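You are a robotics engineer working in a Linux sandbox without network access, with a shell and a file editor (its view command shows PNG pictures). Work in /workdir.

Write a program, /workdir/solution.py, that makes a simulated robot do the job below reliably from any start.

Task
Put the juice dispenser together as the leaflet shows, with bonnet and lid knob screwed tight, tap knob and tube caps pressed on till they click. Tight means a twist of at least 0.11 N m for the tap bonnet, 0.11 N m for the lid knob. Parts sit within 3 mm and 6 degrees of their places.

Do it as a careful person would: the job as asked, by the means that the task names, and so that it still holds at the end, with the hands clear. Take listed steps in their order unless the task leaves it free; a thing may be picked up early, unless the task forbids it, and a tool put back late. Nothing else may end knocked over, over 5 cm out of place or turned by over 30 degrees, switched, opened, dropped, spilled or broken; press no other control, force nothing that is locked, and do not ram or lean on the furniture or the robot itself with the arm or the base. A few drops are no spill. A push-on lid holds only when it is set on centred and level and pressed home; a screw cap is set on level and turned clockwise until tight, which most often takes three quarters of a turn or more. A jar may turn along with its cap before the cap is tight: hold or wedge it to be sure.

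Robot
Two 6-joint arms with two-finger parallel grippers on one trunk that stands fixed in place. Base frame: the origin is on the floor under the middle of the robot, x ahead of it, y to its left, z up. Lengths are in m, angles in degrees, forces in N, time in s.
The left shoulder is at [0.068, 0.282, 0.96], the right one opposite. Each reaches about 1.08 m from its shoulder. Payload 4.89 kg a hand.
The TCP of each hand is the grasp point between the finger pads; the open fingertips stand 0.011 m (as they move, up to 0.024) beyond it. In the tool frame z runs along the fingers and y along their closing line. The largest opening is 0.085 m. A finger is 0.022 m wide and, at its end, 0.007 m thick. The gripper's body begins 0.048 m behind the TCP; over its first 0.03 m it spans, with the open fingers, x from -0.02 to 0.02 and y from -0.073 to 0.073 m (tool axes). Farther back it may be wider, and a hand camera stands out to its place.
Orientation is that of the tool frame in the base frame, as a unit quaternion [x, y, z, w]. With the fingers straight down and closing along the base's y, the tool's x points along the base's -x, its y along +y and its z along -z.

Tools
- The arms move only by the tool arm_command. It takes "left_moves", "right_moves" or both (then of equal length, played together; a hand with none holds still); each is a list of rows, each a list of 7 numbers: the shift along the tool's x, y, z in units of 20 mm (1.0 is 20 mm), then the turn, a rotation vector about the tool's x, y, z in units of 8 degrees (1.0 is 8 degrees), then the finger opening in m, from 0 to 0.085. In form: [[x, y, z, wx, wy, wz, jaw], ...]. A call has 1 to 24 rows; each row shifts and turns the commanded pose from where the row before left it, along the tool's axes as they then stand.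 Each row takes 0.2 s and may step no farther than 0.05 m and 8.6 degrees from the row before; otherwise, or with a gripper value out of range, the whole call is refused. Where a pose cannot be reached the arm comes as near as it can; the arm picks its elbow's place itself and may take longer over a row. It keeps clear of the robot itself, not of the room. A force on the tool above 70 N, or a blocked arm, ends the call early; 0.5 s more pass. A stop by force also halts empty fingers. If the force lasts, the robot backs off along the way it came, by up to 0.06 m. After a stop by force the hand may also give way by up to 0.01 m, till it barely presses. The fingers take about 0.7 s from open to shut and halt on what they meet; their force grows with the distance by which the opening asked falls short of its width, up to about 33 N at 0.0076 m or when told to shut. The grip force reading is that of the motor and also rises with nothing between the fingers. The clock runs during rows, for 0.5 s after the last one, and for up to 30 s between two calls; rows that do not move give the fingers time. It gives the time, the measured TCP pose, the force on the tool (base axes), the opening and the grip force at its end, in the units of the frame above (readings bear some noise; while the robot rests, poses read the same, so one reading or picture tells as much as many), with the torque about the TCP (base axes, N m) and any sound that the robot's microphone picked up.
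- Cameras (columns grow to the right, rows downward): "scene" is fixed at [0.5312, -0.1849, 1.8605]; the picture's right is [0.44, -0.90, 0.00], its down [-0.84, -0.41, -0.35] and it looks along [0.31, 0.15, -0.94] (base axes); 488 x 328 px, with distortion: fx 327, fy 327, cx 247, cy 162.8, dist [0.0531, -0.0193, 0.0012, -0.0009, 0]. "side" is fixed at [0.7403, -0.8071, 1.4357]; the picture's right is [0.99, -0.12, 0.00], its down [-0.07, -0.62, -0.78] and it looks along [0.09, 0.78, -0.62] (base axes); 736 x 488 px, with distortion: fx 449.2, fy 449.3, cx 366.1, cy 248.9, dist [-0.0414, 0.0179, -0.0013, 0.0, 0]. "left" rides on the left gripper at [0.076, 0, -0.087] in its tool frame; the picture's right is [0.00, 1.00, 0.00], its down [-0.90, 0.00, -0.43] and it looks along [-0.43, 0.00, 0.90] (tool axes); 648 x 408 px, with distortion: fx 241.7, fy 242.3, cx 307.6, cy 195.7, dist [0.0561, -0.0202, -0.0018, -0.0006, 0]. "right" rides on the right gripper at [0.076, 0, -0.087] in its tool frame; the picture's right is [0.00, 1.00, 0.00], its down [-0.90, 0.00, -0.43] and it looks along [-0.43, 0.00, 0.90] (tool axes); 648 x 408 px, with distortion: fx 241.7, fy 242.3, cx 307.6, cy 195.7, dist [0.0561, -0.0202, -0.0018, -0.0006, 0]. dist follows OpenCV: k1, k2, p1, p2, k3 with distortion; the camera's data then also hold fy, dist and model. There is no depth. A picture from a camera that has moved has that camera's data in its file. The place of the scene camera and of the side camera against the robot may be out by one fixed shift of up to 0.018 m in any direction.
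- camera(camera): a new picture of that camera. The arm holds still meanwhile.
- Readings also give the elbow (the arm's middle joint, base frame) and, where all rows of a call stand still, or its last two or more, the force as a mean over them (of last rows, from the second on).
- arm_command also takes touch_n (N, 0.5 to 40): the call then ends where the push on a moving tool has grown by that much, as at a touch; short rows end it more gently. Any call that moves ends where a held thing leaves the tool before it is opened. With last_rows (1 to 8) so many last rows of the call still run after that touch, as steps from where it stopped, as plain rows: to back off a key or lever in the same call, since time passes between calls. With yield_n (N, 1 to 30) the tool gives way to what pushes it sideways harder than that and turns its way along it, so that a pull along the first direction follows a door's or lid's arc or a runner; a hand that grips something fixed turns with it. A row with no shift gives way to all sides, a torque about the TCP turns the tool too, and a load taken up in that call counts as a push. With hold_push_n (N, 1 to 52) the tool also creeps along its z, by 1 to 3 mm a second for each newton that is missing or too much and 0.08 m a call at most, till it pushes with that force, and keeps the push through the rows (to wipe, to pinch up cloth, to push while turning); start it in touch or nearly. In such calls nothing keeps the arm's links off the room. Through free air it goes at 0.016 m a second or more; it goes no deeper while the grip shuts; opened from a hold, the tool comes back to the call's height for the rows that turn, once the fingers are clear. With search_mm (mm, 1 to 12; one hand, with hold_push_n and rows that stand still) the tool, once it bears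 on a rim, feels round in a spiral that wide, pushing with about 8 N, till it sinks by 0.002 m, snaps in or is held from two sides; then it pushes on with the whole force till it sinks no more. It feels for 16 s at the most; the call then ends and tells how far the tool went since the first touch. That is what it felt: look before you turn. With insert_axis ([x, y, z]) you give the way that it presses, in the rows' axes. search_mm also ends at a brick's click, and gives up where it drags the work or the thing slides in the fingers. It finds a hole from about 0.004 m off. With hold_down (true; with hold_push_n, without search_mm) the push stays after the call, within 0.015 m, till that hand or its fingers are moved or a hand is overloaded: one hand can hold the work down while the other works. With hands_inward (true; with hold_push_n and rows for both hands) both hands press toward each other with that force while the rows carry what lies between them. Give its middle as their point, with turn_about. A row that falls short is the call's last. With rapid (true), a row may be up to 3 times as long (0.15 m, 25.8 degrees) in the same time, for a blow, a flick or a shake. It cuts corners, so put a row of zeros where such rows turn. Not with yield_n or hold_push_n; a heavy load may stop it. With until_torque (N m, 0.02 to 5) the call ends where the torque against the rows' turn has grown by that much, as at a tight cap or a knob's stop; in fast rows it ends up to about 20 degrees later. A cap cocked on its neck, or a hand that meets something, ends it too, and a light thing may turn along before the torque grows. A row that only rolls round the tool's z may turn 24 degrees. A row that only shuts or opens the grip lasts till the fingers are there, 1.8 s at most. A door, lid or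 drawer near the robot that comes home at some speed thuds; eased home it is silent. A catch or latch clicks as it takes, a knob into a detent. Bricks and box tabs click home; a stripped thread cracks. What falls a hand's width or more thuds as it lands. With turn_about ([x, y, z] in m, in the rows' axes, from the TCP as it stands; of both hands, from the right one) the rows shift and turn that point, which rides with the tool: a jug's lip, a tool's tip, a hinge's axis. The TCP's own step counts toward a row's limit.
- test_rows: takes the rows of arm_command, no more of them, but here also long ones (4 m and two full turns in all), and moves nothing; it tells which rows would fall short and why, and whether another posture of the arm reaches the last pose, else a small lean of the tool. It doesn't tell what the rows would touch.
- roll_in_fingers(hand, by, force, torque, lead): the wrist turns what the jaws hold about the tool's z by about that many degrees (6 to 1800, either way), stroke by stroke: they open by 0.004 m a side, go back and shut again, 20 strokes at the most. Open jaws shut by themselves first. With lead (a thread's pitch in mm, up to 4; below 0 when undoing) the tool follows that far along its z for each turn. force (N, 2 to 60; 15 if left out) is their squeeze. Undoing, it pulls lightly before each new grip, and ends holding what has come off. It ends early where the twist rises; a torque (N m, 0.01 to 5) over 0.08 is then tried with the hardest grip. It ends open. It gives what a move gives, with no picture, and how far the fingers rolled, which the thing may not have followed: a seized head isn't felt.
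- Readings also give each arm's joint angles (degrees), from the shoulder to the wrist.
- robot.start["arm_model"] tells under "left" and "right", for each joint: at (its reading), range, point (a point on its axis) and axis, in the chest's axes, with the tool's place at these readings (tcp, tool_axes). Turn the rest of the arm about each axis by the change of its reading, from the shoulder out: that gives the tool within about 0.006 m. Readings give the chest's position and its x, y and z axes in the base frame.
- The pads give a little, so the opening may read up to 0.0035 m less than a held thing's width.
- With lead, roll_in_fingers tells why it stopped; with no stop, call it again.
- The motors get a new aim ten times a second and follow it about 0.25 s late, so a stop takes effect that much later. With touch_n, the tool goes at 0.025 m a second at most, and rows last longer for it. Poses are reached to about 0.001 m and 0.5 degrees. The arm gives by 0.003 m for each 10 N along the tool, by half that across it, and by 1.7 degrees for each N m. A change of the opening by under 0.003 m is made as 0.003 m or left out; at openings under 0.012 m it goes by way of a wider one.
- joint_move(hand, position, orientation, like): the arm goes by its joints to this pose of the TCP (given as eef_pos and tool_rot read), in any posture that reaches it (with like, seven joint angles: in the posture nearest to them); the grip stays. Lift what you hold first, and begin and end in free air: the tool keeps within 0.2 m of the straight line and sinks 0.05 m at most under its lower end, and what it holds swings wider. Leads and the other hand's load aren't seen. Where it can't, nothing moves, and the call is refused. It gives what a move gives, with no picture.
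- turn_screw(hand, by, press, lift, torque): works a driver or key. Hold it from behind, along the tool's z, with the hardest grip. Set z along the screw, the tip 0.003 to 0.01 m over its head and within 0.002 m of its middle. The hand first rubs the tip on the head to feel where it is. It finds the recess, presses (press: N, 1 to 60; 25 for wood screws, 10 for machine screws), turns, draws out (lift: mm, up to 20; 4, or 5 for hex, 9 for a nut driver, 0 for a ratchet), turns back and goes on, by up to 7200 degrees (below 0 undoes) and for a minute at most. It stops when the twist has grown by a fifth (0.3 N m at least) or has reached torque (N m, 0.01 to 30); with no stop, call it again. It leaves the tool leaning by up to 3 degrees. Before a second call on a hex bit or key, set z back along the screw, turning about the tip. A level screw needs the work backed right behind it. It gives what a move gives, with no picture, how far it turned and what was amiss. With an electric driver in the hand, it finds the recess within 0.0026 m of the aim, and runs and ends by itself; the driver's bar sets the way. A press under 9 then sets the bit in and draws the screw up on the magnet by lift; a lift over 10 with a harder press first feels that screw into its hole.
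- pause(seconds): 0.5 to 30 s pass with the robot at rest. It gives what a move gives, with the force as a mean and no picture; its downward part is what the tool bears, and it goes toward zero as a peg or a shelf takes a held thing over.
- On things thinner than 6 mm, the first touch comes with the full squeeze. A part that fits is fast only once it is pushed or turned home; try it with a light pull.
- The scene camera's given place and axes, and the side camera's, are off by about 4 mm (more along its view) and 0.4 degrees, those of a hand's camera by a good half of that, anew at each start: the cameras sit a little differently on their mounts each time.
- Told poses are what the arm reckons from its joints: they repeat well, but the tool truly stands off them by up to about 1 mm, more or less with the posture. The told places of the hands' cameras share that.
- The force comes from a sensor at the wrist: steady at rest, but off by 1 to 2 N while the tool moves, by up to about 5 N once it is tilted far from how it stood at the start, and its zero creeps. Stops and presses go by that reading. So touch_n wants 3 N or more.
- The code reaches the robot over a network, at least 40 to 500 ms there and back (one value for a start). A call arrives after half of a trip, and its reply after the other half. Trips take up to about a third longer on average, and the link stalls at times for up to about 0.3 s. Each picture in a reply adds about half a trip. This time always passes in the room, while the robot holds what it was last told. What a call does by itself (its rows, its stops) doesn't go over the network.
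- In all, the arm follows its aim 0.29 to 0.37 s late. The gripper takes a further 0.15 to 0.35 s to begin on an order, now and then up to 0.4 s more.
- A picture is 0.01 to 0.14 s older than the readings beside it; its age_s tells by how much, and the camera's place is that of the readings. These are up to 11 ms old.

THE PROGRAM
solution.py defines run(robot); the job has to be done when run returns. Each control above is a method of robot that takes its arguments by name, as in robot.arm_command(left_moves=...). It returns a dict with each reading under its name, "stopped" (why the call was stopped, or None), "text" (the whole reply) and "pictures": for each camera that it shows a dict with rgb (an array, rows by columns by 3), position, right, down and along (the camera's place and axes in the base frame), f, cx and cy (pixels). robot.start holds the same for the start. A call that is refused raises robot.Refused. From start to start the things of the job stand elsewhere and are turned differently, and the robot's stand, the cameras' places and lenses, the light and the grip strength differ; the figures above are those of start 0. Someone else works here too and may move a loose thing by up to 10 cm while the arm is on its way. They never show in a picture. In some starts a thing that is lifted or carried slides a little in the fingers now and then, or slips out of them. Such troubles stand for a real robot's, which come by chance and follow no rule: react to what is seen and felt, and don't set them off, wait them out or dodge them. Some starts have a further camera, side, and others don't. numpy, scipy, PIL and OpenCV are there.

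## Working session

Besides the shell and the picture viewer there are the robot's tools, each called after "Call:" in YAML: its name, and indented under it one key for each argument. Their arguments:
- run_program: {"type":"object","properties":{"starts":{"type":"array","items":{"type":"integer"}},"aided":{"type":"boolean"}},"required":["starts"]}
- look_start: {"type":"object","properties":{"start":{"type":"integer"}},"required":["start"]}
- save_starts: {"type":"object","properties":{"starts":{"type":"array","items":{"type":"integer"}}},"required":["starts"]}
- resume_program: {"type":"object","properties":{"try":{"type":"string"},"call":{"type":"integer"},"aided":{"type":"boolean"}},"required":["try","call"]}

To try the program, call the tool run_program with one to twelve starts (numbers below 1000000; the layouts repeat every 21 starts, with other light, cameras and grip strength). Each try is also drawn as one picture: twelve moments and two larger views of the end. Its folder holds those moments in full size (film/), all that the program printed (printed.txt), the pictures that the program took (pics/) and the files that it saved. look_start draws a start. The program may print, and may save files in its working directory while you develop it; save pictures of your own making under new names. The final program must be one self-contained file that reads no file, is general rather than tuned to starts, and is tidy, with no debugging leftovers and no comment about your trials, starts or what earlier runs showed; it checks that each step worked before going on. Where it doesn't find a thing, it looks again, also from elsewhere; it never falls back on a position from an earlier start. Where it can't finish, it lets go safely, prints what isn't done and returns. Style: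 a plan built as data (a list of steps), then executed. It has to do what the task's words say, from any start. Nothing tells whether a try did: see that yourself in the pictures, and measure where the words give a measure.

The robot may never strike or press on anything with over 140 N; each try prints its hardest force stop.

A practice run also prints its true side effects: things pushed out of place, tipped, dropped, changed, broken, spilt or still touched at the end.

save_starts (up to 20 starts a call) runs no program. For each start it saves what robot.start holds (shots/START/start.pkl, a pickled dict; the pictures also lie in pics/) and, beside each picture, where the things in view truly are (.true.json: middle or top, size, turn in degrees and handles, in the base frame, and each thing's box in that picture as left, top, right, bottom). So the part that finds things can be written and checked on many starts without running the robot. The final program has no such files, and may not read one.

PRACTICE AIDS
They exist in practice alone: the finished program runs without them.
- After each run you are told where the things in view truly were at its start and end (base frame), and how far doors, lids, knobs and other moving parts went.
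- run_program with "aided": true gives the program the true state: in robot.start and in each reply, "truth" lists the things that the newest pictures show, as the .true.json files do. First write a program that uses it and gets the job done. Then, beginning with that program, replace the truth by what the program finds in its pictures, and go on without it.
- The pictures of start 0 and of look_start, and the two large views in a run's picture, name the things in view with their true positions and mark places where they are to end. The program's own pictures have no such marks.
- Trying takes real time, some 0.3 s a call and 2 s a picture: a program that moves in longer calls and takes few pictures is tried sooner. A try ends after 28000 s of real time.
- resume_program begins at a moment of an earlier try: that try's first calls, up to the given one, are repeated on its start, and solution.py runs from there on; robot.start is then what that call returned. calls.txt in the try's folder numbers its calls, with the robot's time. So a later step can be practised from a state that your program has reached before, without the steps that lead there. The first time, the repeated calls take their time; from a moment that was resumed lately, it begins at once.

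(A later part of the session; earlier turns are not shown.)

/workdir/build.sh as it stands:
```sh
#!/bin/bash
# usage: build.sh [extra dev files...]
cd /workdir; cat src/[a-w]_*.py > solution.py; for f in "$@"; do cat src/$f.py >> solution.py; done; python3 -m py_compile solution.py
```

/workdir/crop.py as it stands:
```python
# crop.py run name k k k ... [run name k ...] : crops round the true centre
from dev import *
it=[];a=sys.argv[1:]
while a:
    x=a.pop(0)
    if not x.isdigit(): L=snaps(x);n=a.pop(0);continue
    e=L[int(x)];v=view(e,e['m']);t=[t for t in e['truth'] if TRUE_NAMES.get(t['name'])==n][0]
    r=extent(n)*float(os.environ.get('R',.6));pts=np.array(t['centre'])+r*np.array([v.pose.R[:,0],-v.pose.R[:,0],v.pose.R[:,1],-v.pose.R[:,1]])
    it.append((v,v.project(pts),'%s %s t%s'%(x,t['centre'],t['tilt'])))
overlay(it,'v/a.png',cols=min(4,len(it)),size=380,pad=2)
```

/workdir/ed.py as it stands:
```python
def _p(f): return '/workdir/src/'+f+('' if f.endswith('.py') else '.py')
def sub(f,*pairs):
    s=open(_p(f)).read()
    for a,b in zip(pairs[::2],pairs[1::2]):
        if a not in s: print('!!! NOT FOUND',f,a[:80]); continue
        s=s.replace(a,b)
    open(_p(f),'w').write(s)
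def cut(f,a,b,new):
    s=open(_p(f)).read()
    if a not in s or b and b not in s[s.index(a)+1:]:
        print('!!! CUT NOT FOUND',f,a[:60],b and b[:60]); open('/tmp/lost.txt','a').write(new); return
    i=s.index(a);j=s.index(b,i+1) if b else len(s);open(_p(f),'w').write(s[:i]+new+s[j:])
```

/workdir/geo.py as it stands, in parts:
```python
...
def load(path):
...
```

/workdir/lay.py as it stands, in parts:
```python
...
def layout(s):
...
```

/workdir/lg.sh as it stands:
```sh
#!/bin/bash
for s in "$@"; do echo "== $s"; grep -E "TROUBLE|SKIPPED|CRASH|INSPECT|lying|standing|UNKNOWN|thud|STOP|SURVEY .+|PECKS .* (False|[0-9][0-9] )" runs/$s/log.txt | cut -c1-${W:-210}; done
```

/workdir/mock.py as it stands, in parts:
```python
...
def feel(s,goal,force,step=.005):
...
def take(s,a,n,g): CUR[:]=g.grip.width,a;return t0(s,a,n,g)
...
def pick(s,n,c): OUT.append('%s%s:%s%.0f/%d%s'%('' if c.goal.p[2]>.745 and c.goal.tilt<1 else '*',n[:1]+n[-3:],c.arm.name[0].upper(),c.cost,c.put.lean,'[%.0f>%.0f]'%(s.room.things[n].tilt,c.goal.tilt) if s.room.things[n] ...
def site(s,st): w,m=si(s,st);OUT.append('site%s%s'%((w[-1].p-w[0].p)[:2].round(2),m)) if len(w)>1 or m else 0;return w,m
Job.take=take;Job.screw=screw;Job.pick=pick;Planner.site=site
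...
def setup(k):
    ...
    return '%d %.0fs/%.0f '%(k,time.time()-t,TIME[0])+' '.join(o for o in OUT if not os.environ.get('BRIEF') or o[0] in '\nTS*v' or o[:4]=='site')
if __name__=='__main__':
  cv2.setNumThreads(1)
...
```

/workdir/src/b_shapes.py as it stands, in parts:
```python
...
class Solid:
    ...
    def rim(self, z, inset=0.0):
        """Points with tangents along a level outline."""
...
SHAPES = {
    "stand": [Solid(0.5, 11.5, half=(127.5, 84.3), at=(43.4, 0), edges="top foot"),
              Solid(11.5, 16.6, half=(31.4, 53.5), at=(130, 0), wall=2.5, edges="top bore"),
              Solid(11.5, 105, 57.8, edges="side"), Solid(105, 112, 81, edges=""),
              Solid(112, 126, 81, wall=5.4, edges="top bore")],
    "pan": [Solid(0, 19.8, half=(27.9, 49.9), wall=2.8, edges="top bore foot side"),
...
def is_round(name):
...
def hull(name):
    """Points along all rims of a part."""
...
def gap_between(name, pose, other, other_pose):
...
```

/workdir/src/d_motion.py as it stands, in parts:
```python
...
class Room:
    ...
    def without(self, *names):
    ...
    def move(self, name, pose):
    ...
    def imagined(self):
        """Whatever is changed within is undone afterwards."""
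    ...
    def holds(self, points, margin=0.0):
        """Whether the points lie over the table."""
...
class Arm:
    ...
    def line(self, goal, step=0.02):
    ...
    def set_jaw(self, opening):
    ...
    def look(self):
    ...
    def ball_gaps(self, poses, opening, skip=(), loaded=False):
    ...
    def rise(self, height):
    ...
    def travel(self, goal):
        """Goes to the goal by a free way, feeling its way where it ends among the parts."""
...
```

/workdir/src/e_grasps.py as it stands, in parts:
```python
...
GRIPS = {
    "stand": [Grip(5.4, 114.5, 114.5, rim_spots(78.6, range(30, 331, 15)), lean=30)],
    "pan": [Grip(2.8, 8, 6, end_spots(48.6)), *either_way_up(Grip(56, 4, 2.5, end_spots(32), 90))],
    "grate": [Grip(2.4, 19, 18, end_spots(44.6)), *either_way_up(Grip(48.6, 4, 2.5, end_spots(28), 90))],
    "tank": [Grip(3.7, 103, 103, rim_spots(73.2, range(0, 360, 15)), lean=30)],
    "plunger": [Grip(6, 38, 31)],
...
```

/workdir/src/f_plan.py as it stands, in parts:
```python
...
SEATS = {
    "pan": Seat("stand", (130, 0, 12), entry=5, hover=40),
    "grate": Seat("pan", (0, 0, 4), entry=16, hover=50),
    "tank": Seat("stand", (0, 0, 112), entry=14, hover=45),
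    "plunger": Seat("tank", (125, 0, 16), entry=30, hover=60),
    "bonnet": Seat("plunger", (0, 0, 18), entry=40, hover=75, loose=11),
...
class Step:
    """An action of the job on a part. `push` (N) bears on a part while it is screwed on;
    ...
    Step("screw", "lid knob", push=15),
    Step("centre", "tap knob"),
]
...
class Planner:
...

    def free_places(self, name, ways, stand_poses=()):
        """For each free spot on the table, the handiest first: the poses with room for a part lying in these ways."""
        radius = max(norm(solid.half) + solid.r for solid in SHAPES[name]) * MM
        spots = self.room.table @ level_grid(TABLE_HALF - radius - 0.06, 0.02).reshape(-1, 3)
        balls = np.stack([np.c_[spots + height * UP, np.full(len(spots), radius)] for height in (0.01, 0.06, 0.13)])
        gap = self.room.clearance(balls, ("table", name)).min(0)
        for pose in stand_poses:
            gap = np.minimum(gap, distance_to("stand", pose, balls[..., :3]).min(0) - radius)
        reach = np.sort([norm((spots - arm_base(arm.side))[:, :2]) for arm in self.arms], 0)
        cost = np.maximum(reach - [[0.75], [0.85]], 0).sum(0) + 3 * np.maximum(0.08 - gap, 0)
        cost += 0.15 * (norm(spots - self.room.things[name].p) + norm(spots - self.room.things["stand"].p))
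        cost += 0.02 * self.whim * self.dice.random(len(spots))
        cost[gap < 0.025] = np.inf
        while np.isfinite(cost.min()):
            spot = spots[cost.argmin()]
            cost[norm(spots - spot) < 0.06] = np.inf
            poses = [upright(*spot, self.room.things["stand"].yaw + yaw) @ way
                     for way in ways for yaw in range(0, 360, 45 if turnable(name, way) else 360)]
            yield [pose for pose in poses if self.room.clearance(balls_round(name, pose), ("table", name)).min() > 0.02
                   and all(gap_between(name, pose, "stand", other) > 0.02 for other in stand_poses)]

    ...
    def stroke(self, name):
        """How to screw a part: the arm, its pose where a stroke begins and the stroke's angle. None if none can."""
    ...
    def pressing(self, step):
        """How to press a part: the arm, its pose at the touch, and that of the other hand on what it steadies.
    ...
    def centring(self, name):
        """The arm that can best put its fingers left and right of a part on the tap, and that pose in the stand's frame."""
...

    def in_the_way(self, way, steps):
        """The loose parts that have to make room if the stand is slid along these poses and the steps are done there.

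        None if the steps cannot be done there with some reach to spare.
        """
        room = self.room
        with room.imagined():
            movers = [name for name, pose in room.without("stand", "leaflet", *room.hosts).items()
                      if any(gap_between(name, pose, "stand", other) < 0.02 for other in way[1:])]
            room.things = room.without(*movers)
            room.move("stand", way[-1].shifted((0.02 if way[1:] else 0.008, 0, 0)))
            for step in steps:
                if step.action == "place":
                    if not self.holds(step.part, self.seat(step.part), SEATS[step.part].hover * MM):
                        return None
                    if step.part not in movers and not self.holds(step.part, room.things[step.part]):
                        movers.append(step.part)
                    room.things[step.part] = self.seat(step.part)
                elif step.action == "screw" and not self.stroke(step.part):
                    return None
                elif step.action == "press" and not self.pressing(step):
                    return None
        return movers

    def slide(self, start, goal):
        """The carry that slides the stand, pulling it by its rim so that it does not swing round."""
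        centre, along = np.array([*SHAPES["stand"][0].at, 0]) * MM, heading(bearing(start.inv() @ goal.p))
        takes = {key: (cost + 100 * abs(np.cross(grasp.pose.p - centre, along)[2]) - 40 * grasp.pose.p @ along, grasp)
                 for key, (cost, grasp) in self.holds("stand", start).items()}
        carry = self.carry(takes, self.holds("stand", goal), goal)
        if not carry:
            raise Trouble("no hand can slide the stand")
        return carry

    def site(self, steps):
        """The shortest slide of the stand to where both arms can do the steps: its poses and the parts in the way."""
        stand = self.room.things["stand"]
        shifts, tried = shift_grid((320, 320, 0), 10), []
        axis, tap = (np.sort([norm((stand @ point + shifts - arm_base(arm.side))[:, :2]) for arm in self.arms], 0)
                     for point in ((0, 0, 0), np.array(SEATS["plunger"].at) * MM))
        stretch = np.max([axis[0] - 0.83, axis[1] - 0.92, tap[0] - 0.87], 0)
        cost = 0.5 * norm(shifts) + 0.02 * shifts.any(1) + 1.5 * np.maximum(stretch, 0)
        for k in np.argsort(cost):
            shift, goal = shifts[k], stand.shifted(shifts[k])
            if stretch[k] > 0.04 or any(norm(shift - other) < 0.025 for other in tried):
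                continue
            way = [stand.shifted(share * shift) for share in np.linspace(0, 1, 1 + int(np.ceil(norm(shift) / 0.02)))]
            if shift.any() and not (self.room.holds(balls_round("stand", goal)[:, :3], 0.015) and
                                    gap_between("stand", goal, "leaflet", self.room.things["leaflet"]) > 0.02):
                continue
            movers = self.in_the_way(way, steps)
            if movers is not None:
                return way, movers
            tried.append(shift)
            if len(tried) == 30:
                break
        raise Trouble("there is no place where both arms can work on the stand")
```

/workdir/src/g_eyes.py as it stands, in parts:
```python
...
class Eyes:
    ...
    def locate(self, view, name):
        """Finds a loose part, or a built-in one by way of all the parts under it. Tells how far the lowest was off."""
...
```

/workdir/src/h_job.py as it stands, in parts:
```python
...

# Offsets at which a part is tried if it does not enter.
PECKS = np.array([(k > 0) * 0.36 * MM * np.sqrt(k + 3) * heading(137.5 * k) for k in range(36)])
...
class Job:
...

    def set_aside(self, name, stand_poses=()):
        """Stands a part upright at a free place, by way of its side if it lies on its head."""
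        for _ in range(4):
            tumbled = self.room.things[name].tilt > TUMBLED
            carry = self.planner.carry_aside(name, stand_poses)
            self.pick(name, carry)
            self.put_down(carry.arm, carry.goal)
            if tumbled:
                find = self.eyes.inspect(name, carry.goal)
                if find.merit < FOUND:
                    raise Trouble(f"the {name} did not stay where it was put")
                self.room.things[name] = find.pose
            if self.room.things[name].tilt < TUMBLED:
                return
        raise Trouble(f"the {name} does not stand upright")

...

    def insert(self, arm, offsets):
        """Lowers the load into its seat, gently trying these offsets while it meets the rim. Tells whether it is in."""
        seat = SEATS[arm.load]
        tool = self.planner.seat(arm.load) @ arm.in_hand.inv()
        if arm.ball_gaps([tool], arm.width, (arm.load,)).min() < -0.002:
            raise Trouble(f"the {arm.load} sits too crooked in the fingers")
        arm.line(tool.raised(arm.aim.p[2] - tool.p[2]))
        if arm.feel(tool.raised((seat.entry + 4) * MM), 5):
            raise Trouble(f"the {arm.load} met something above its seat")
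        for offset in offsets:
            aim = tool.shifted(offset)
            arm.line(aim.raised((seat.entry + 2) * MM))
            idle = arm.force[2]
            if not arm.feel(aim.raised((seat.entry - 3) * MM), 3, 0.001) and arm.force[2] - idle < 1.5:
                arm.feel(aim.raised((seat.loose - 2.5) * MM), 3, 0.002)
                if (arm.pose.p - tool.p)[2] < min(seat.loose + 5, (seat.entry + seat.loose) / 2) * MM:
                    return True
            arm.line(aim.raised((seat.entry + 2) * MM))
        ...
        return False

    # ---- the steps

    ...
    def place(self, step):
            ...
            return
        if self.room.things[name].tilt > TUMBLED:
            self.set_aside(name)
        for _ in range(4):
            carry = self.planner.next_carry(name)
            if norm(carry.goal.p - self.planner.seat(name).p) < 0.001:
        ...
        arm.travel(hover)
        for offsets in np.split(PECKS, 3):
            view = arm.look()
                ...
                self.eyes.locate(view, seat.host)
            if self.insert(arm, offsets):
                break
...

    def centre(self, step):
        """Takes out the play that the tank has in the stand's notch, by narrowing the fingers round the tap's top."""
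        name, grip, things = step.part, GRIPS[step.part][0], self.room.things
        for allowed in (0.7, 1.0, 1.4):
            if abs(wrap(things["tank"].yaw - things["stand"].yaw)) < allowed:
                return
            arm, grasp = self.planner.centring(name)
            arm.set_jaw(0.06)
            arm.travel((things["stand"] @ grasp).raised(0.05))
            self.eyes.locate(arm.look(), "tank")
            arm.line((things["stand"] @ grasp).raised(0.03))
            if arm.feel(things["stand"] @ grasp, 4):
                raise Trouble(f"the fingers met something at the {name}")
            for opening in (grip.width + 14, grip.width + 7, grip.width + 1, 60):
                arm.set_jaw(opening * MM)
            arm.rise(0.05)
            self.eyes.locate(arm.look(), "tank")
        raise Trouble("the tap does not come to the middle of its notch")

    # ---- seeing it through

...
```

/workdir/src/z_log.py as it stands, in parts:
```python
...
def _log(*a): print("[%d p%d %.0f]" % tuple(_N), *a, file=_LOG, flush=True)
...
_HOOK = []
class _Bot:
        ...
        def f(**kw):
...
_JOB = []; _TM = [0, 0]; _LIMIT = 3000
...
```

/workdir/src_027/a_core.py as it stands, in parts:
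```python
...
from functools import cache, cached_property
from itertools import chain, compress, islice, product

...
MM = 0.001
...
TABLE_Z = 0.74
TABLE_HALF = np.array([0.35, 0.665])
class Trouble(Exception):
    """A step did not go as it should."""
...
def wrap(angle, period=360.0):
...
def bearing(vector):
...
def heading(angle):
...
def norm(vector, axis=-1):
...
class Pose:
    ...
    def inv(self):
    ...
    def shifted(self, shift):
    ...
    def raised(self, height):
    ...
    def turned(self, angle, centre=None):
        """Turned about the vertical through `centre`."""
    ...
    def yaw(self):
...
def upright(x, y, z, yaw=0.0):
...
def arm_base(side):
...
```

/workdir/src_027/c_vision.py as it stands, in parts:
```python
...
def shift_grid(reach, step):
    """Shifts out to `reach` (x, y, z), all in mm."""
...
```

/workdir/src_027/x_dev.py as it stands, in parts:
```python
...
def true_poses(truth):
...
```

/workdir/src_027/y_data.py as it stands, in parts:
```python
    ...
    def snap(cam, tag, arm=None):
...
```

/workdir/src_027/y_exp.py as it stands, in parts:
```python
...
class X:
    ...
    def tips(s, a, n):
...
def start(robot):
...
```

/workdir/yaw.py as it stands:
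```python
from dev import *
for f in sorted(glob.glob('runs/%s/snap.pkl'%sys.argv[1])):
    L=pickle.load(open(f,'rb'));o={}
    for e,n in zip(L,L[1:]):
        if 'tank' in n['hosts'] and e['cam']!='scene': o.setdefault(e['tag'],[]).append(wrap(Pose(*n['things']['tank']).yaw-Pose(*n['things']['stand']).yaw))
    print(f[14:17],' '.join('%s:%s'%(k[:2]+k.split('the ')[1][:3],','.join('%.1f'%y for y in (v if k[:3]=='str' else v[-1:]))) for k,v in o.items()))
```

```bash
cd /workdir && export OMP_NUM_THREADS=1
python3 - <<'E'
from ed import *
cut('h_job','# Offsets at which','SNUG,','''# Rounds of shifts and twists at which a part is tried if it does not enter.
PECKS = [[(max(k - 1, 0) ** 0.5 * spread * MM * heading(137.5 * k + 500 * spread), wrap(11.5 * k, 30)) for k in range(10)]
         for spread in (0.42, 0.55, 0.48, 0.8)]
''')
cut('h_job','    def insert(self','    # ---- the steps','''    def insert(self, arm, pecks):
        """Lowers the load into its seat, gently trying these pecks while it meets the rim. Tells whether it is in."""
        name, seat, home = arm.load, SEATS[arm.load], self.planner.seat(arm.load)
        tool = home @ arm.in_hand.inv()
        aims = [tool.turned(twist * is_round(name), home.p).shifted(shift) for shift, twist in pecks]
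        gaps = arm.ball_gaps(aims, arm.width + 0.016, (name,)).min(1)
        if arm.ball_gaps([tool], arm.width, (name,)).min() < -0.002:
            raise Trouble(f"the {name} sits too crooked in the fingers")
        arm.line(tool.raised(arm.aim.p[2] - tool.p[2]))
        if arm.feel(tool.raised((seat.entry + 4) * MM), 5):
            raise Trouble(f"the {name} met something above its seat")
        for aim in compress(aims, gaps > min(gaps[0] - 0.002, 0.001)):
            arm.line(aim.raised((seat.entry + 2) * MM))
            idle = arm.force[2]
            if not arm.feel(aim.raised((seat.entry - 3) * MM), 3, 0.001) and arm.force[2] - idle < 1.5:
                arm.feel(aim.raised((seat.loose - 2.5) * MM), 3, 0.002)
                if (arm.pose.p - tool.p)[2] < min(seat.loose + 5, (seat.entry + seat.loose) / 2) * MM:
                    return True
            arm.line(aim.raised((seat.entry + 2) * MM))
        arm.line(tool.raised(seat.hover * MM))
        return False

''')
sub('h_job','for offsets in np.split(PECKS, 3):','for pecks in PECKS:','self.insert(arm, offsets)','self.insert(arm, pecks)')
cut('h_job','    def centre','    # ---- seeing','''    def centre(self, step):
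        """Takes out the play that the tank has in the stand's notch, by narrowing the fingers round a part of the tap."""
        name, width, things = step.part, GRIPS[step.part][0].width * MM, self.room.things
        for allowed in (1.3, 1.8, 2.5):
            if abs((things["stand"].inv() @ self.planner.seat("plunger").p)[1]) < allowed * MM:
                return
            arm, grasp = self.planner.centring(name)
            arm.set_jaw(width + 0.028)
            arm.travel((things["stand"] @ grasp).raised(0.06))
            self.eyes.locate(arm.look(), "tank")
            arm.line((things["stand"] @ grasp).raised(0.03))
            if arm.feel(things["stand"] @ grasp, 4):
                raise Trouble(f"the fingers met something at the {name}")
            for slack in (14, 7, 0.5, 28):
                arm.set_jaw(width + slack * MM)
            arm.rise(0.06)
            self.eyes.locate(arm.look(), "tank")
        raise Trouble("the tap does not come to the middle of its notch")

''')
sub('f_plan','Step("centre", "tap knob")','Step("centre", "bonnet")')
E
cat > t18.py <<'E'
from mock import *
for k in eval(sys.argv[1]):
    job,rng=setup(k);R=job.room;S=R.things['stand']
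    print(k,'table',R.table.p.round(2),round(R.table.yaw),'stand',S.p.round(2),round(S.yaw),'in table',(R.table.inv()@S).p.round(2))
E
python3 t18.py "list(range(21))+[21,41,30,37]"
```

```text
0 table [ 0.98 -0.03  0.74] 3 stand [ 0.9  -0.01  0.74] -179 in table [-0.08  0.03  0.  ]
1 table [ 0.89 -0.26  0.74] -12 stand [ 0.74 -0.25  0.74] -12 in table [-0.15 -0.02  0.  ]
2 table [0.9  0.26 0.74] 11 stand [0.82 0.23 0.74] -164 in table [-0.09 -0.01  0.  ]
3 table [0.92 0.17 0.74] 9 stand [0.84 0.15 0.74] -163 in table [-0.09 -0.    0.  ]
4 table [0.96 0.   0.74] 1 stand [0.91 0.03 0.74] 2 in table [-0.05  0.03  0.  ]
5 table [0.91 0.14 0.74] 2 stand [0.83 0.14 0.74] 179 in table [-0.08  0.01  0.  ]
6 table [ 0.93 -0.08  0.74] -8 stand [ 0.84 -0.08  0.74] 174 in table [-0.09 -0.02  0.  ]
7 table [ 0.92 -0.12  0.74] -9 stand [ 0.86 -0.09  0.74] 165 in table [-0.07  0.02  0.  ]
8 table [0.91 0.26 0.74] 14 stand [0.86 0.27 0.74] -169 in table [-0.05  0.02  0.  ]
9 table [ 0.97 -0.08  0.74] -14 stand [ 0.87 -0.06  0.74] 163 in table [-0.1  -0.01  0.  ]
10 table [ 0.93 -0.1   0.74] -6 stand [ 0.88 -0.07  0.74] 178 in table [-0.05  0.03  0.  ]
11 table [0.92 0.06 0.74] 2 stand [0.82 0.06 0.74] -178 in table [-0.1   0.01  0.  ]
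12 table [0.93 0.13 0.74] 11 stand [0.9  0.13 0.74] -167 in table [-0.03  0.    0.  ]
13 table [0.94 0.03 0.74] 5 stand [0.79 0.02 0.74] 1 in table [-0.15  0.01  0.  ]
14 table [0.94 0.02 0.74] 6 stand [0.79 0.03 0.74] -4 in table [-0.15  0.02  0.  ]
15 table [0.95 0.02 0.74] 4 stand [0.84 0.01 0.74] 172 in table [-0.11 -0.    0.  ]
16 table [ 0.95 -0.19  0.74] -8 stand [ 0.9  -0.18  0.74] 170 in table [-0.05 -0.    0.  ]
17 table [ 0.94 -0.15  0.74] -7 stand [ 0.8  -0.16  0.74] 173 in table [-0.14 -0.03  0.  ]
18 table [ 0.94 -0.07  0.74] -3 stand [ 0.85 -0.04  0.74] -178 in table [-0.09  0.02  0.  ]
19 table [ 0.93 -0.06  0.74] 0 stand [ 0.85 -0.09  0.74] 175 in table [-0.08 -0.03  0.  ]
20 table [ 0.94 -0.1   0.74] 0 stand [ 0.89 -0.11  0.74] 173 in table [-0.05 -0.01  0.  ]
21 table [ 1.   -0.02  0.74] 5 stand [ 0.93 -0.04  0.74] -168 in table [-0.07 -0.01  0.  ]
41 table [ 0.97 -0.08  0.74] -4 stand [ 0.92 -0.08  0.74] 161 in table [-0.05  0.01  0.  ]
30 table [ 0.95 -0.08  0.74] -18 stand [ 0.87 -0.03  0.74] 177 in table [-0.1   0.03  0.  ]
37 table [ 0.96 -0.18  0.74] -12 stand [ 0.87 -0.13  0.74] 176 in table [-0.1   0.03  0.  ]
```

```bash
cd /workdir && export OMP_NUM_THREADS=1 && python3 - <<'E'
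from ed import *
sub('a_core','import chain, compress,','import chain, combinations, compress,')
sub('f_plan','''    def free_places(''','''    def blockers(self, name):
        """The fewest loose parts that have to make room before a hand can get at a part. None if that is no help."""
        room, pose = self.room, self.room.things[name]
        others = sorted(room.without(name, "stand", "leaflet", *room.hosts), key=lambda other: norm(room.things[other].p - pose.p))
        for some in chain.from_iterable(combinations(others[:4], count) for count in range(3)):
            with room.imagined():
                if all(self.holds(part, room.things.pop(part)) for part in (*some[::-1], name)):
                    return some[::-1]
        return None

    def free_places(''')
cut('f_plan','    def in_the_way(','    def slide(','''    def in_the_way(self, way, steps):
        """The loose parts that have to be moved first if the stand is slid along these poses and the steps are done there.

        None if they cannot be moved, or the steps cannot be done there with some reach to spare.
        """
        room = self.room
        with room.imagined():
            movers = [name for name, pose in room.without("stand", "leaflet", *room.hosts).items()
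                      if any(gap_between(name, pose, "stand", other) < 0.02 for other in way[1:])]
            room.things = room.without(*movers)
            room.move("stand", way[-1].shifted((0.02 if way[1:] else 0.008, 0, 0)))
            for step in steps:
                if step.action == "place":
                    if not self.holds(step.part, self.seat(step.part), SEATS[step.part].hover * MM):
                        return None
                    if step.part not in movers and not self.holds(step.part, room.things[step.part]):
                        movers.append(step.part)
                    room.things[step.part] = self.seat(step.part)
                elif step.action == "screw" and not self.stroke(step.part):
                    return None
                elif step.action == "press" and not self.pressing(step):
                    return None
        return None if any(self.blockers(name) is None for name in movers) else movers

''')
cut('f_plan','    def site(',None,'''    def site(self, steps):
        """The shortest slide of the stand to where both arms can do the steps: its poses and the parts in the way."""
        room, stand = self.room, self.room.things["stand"]
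        shifts, tried = shift_grid((320, 320, 0), 10), []
        axis, tap = (np.sort([norm((stand @ point + shifts - arm_base(arm.side))[:, :2]) for arm in self.arms], 0)
                     for point in ((0, 0, 0), np.array(SEATS["plunger"].at) * MM))
        stretch = np.max([axis[0] - 0.83, 0.5 * (axis[1] - 0.92), tap[0] - 0.87, 0 * tap[0]], 0)
        corners = room.table.inv() @ (stand @ hull("stand") + shifts[:, None])
        brink = np.maximum(np.abs(corners[..., :2]) - TABLE_HALF + 0.015, 0).max((1, 2))
        cost = 0.5 * norm(shifts) + 1.5 * stretch + shifts.any(1) * (0.02 + 10 * brink)
        for k in np.argsort(cost):
            shift, goal = shifts[k], stand.shifted(shifts[k])
            if max(stretch[k], brink[k]) > 0.04 or any(norm(shift - other) < 0.025 for other in tried):
                continue
            if shift.any() and gap_between("stand", goal, "leaflet", room.things["leaflet"]) < 0.02:
                continue
            way = [stand.shifted(share * shift) for share in np.linspace(0, 1, 1 + int(np.ceil(norm(shift) / 0.02)))]
            movers = self.in_the_way(way, steps)
            if movers is not None:
                return way, movers
            tried.append(shift)
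            if len(tried) == 60:
                break
        raise Trouble("there is no place where both arms can work on the stand")


''')
sub('h_job','''        """Stands a part upright at a free place, by way of its side if it lies on its head."""
''','''        """Stands a part upright at a free place, by way of its side if it lies on its head."""
        self.make_room(name, stand_poses)
''','''    def set_aside(''','''    def make_room(self, name, stand_poses=()):
        """Moves away what keeps the hands from a part, leaving as much room before it as the stand would take."""
        place = self.room.things[name].p
        before = upright(*place[:2], TABLE_Z, bearing(arm_base(np.sign(place[1])) - place))
        for other in self.planner.blockers(name) or ():
            self.set_aside(other, [*stand_poses, before])

    def set_aside(''','''            self.set_aside(name)
        for _ in range(4):''','''            self.set_aside(name)
        self.make_room(name)
        for _ in range(4):''')
E
BRIEF=1 timeout 570 python3 mock.py "[21,41,30,37,0,4,15]" | cut -c1-200
```

```text
21 47s/731 site[-0.13  0.19]['tank', 'bonnet', 'tap knob'] *tank:L0/0 *bnet:R0/0 *tnob:R0/0 *lnob:R6/0
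41 49s/759 site[-0.12 -0.08]['plunger'] *pger:L0/0 *tank:L15/30 *iube:L13/0 *iser:L13/0 *icap:L18/10
30 115s/4 
   FAIL position the stand: there is no place where both arms can work on the stand (reach [0.92, 0.9] tilt 0 gap 47)
37 71s/4 
   FAIL position the stand: there is no place where both arms can work on the stand (reach [0.98, 0.86] tilt 0 gap 31)
0 45s/762 site[-0.08  0.17]['tank', 'bonnet', 'tap knob'] *tank:L0/0 *bnet:R0/0 *tnob:R0/0 *llid:R10/0 *lnob:R7/0
4 29s/742 site[-0.2   0.12]['pan', 'tank', 'bonnet'] *ppan:R0/0 *tank:L0/0 *bnet:R0/0 *bnet:R12/0
15 39s/736 site[-0.05  0.12]['infuser cap'] *icap:R0/0 *iube:L26/50 *llid:R7/0 *lnob:R6/0
```

```bash
cd /workdir && export OMP_NUM_THREADS=1 && cat > plan.py <<'E'
from mock import *
def draw(room,label):
    im=np.full((380,600,3),255,np.uint8);px=lambda P:np.c_[300-P[:,1]*380,380-(P[:,0]-.45)*380].astype(np.int32)
    cv2.polylines(im,[px(room.table@np.array([(a*.35,b*.665,0) for a,b in((1,1),(-1,1),(-1,-1),(1,-1))]))],True,(0,0,0))
    for s in(1,-1): cv2.polylines(im,[px(np.array([arm_base(s)+.92*heading(a) for a in range(-80,80)]))],False,(200,200,200))
    for n,P in room.things.items():
        for so in SHAPES[n]: cv2.polylines(im,[cv2.convexHull(px(P@(np.vstack([so.rim(so.z0),so.rim(so.z1)])[:,:3]*MM)))],True,(200,0,0))
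        cv2.putText(im,n,px(P.p[None])[0].tolist(),0,.35,(0,0,200))
    cv2.putText(im,label,(5,15),0,.5,(0,0,0));return im
if __name__=='__main__': cv2.imwrite('v/a.png',np.hstack([draw(setup(k)[0].room,str(k)) for k in eval(sys.argv[1])]))
E
python3 plan.py "[30,37]"
```

```text
(no output)
```

View /workdir/v/a.png

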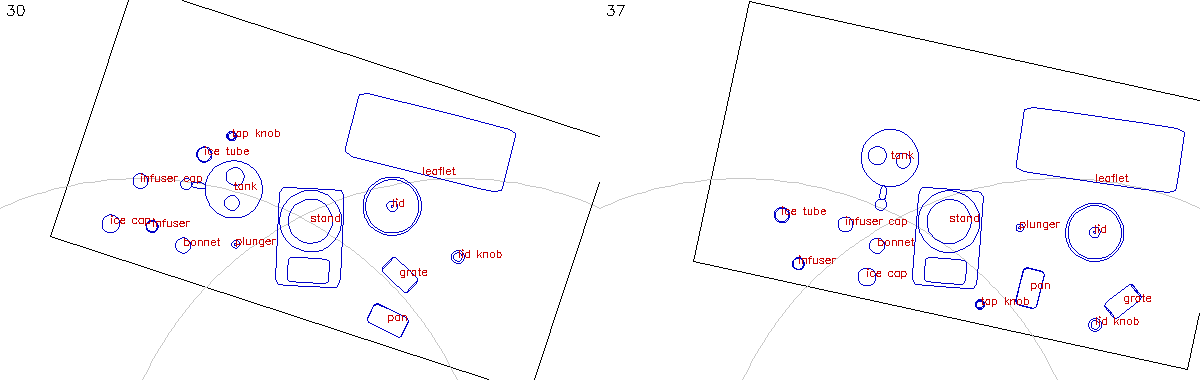

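```bash
cd /workdir && export OMP_NUM_THREADS=1 && cat > t19.py <<'E'
from mock import *
job,_=setup(0);R=job.room;nat={}
for k in range(21):
    for n,P in layout(k).items(): nat.setdefault(n,[]).append(min(norm((P.p-arm_base(s))[:2]) for s in(1,-1)))
for n in SEATS:
    R.things={}
    r=max(r for r in np.arange(.9,1.25,.01) if job.planner.holds(n,upright(.06+r,.42,.74,30)))
    print(n,'max %.2f'%r,'natural',np.sort(nat[n])[-3:].round(2))
for run in sorted(glob.glob('runs/02[578]_*')):
    L=pickle.load(open(run+'/snap.pkl','rb'));first={};held=set()
    for e in L:
        held.add(e.get('load'))
        for n,P in true_poses(e['truth']).items():
            Q=first.setdefault(n,P);f=lambda P:min(norm((P.p-arm_base(s))[:2]) for s in(1,-1))
            if n not in held and norm(P.p-Q.p)>.02 and n!='stand': print(run[5:],n,e['tag'],(P.p-Q.p).round(2),'r %.2f>%.2f'%(f(Q),f(P)),'yaw %.0f'%wrap(P.yaw-Q.yaw));held.add(n)
E
python3 t19.py
```

```text
pan max 1.07 natural [0.76 0.83 0.86]
grate max 1.07 natural [0.76 0.76 0.88]
tank max 1.04 natural [0.96 0.99 1.01]
plunger max 1.08 natural [0.93 0.99 1.04]
bonnet max 1.07 natural [0.85 0.88 0.9 ]
tap knob max 1.07 natural [0.9  0.91 1.03]
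ice tube max 1.09 natural [0.99 1.04 1.06]
infuser max 1.09 natural [0.95 0.98 0.98]
ice cap max 1.07 natural [0.87 0.89 0.93]
infuser cap max 1.07 natural [0.86 0.86 0.9 ]
lid max 1.07 natural [0.88 0.94 0.95]
lid knob max 1.07 natural [0.87 0.92 0.97]
025_start64 tank place the tank [ 0.09 -0.01  0.  ] r 0.86>0.93 yaw -1
025_start80 ice cap place the ice cap [-0.05  0.    0.  ] r 0.80>0.74 yaw 8
027_start100 tap knob place the tap knob [ 0.01 -0.05  0.  ] r 0.61>0.60 yaw 7
027_start104 pan place the pan [0.01 0.06 0.  ] r 0.61>0.63 yaw -1
027_start96 tank place the tank [-0.07  0.02  0.  ] r 0.84>0.76 yaw 0
027_start97 bonnet place the bonnet [0.08 0.05 0.  ] r 0.64>0.71 yaw -1
028_start108 ice cap place the ice cap [0.06 0.01 0.  ] r 0.78>0.84 yaw 4
```

```bash
cd /workdir && export OMP_NUM_THREADS=1 && cat > src/y_drop.py <<'E'
# practice only: open the fingers during some carries to rehearse the recovery
_LIMIT = 5500; _DROPS = {}
def _dropper(r, k, kw):
    if not _JOB or k != "arm_command": return kw
    if not _DROPS:
        rng = np.random.default_rng(int(abs(_JOB[0].arms[0].first.p[0]) * 1e6) + int(r.start["pictures"]["scene"]["f"] * 10))
        _DROPS.update({n: int(rng.integers(1, 14)) for n in rng.choice([n for n in SEATS if n != "tank"], 3, replace=False)}, x=0)
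    for a in _JOB[0].arms:
        rows = kw.get(a.name + "_moves")
        if rows and a.load in _DROPS and len(rows) > 7 and "touch_n" not in kw:
            j = min(_DROPS.pop(a.load), int(len(rows) * 0.55)); _log("FORCED", a.load, j, len(rows))
            w = a.width + 0.012
            kw[a.name + "_moves"] = rows[:j] + [[*x[:6], w] for x in rows[j:j + 2]] + [[0] * 6 + [w]] * 3 + [[0] * 7] * 3
    return kw
_HOOK.append(_dropper)
E
sed -i 's/TROUBLE|SKIPPED/FORCED|TROUBLE|SKIPPED/; s/|lying|standing|UNKNOWN|thud|STOP//' lg.sh; cat lg.sh; ./build.sh x_dev z_log y_drop
```

```text
#!/bin/bash
for s in "$@"; do echo "== $s"; grep -E "FORCED|TROUBLE|SKIPPED|CRASH|INSPECT|SURVEY .+|PECKS .* (False|[0-9][0-9] )" runs/$s/log.txt | cut -c1-${W:-210}; done
```

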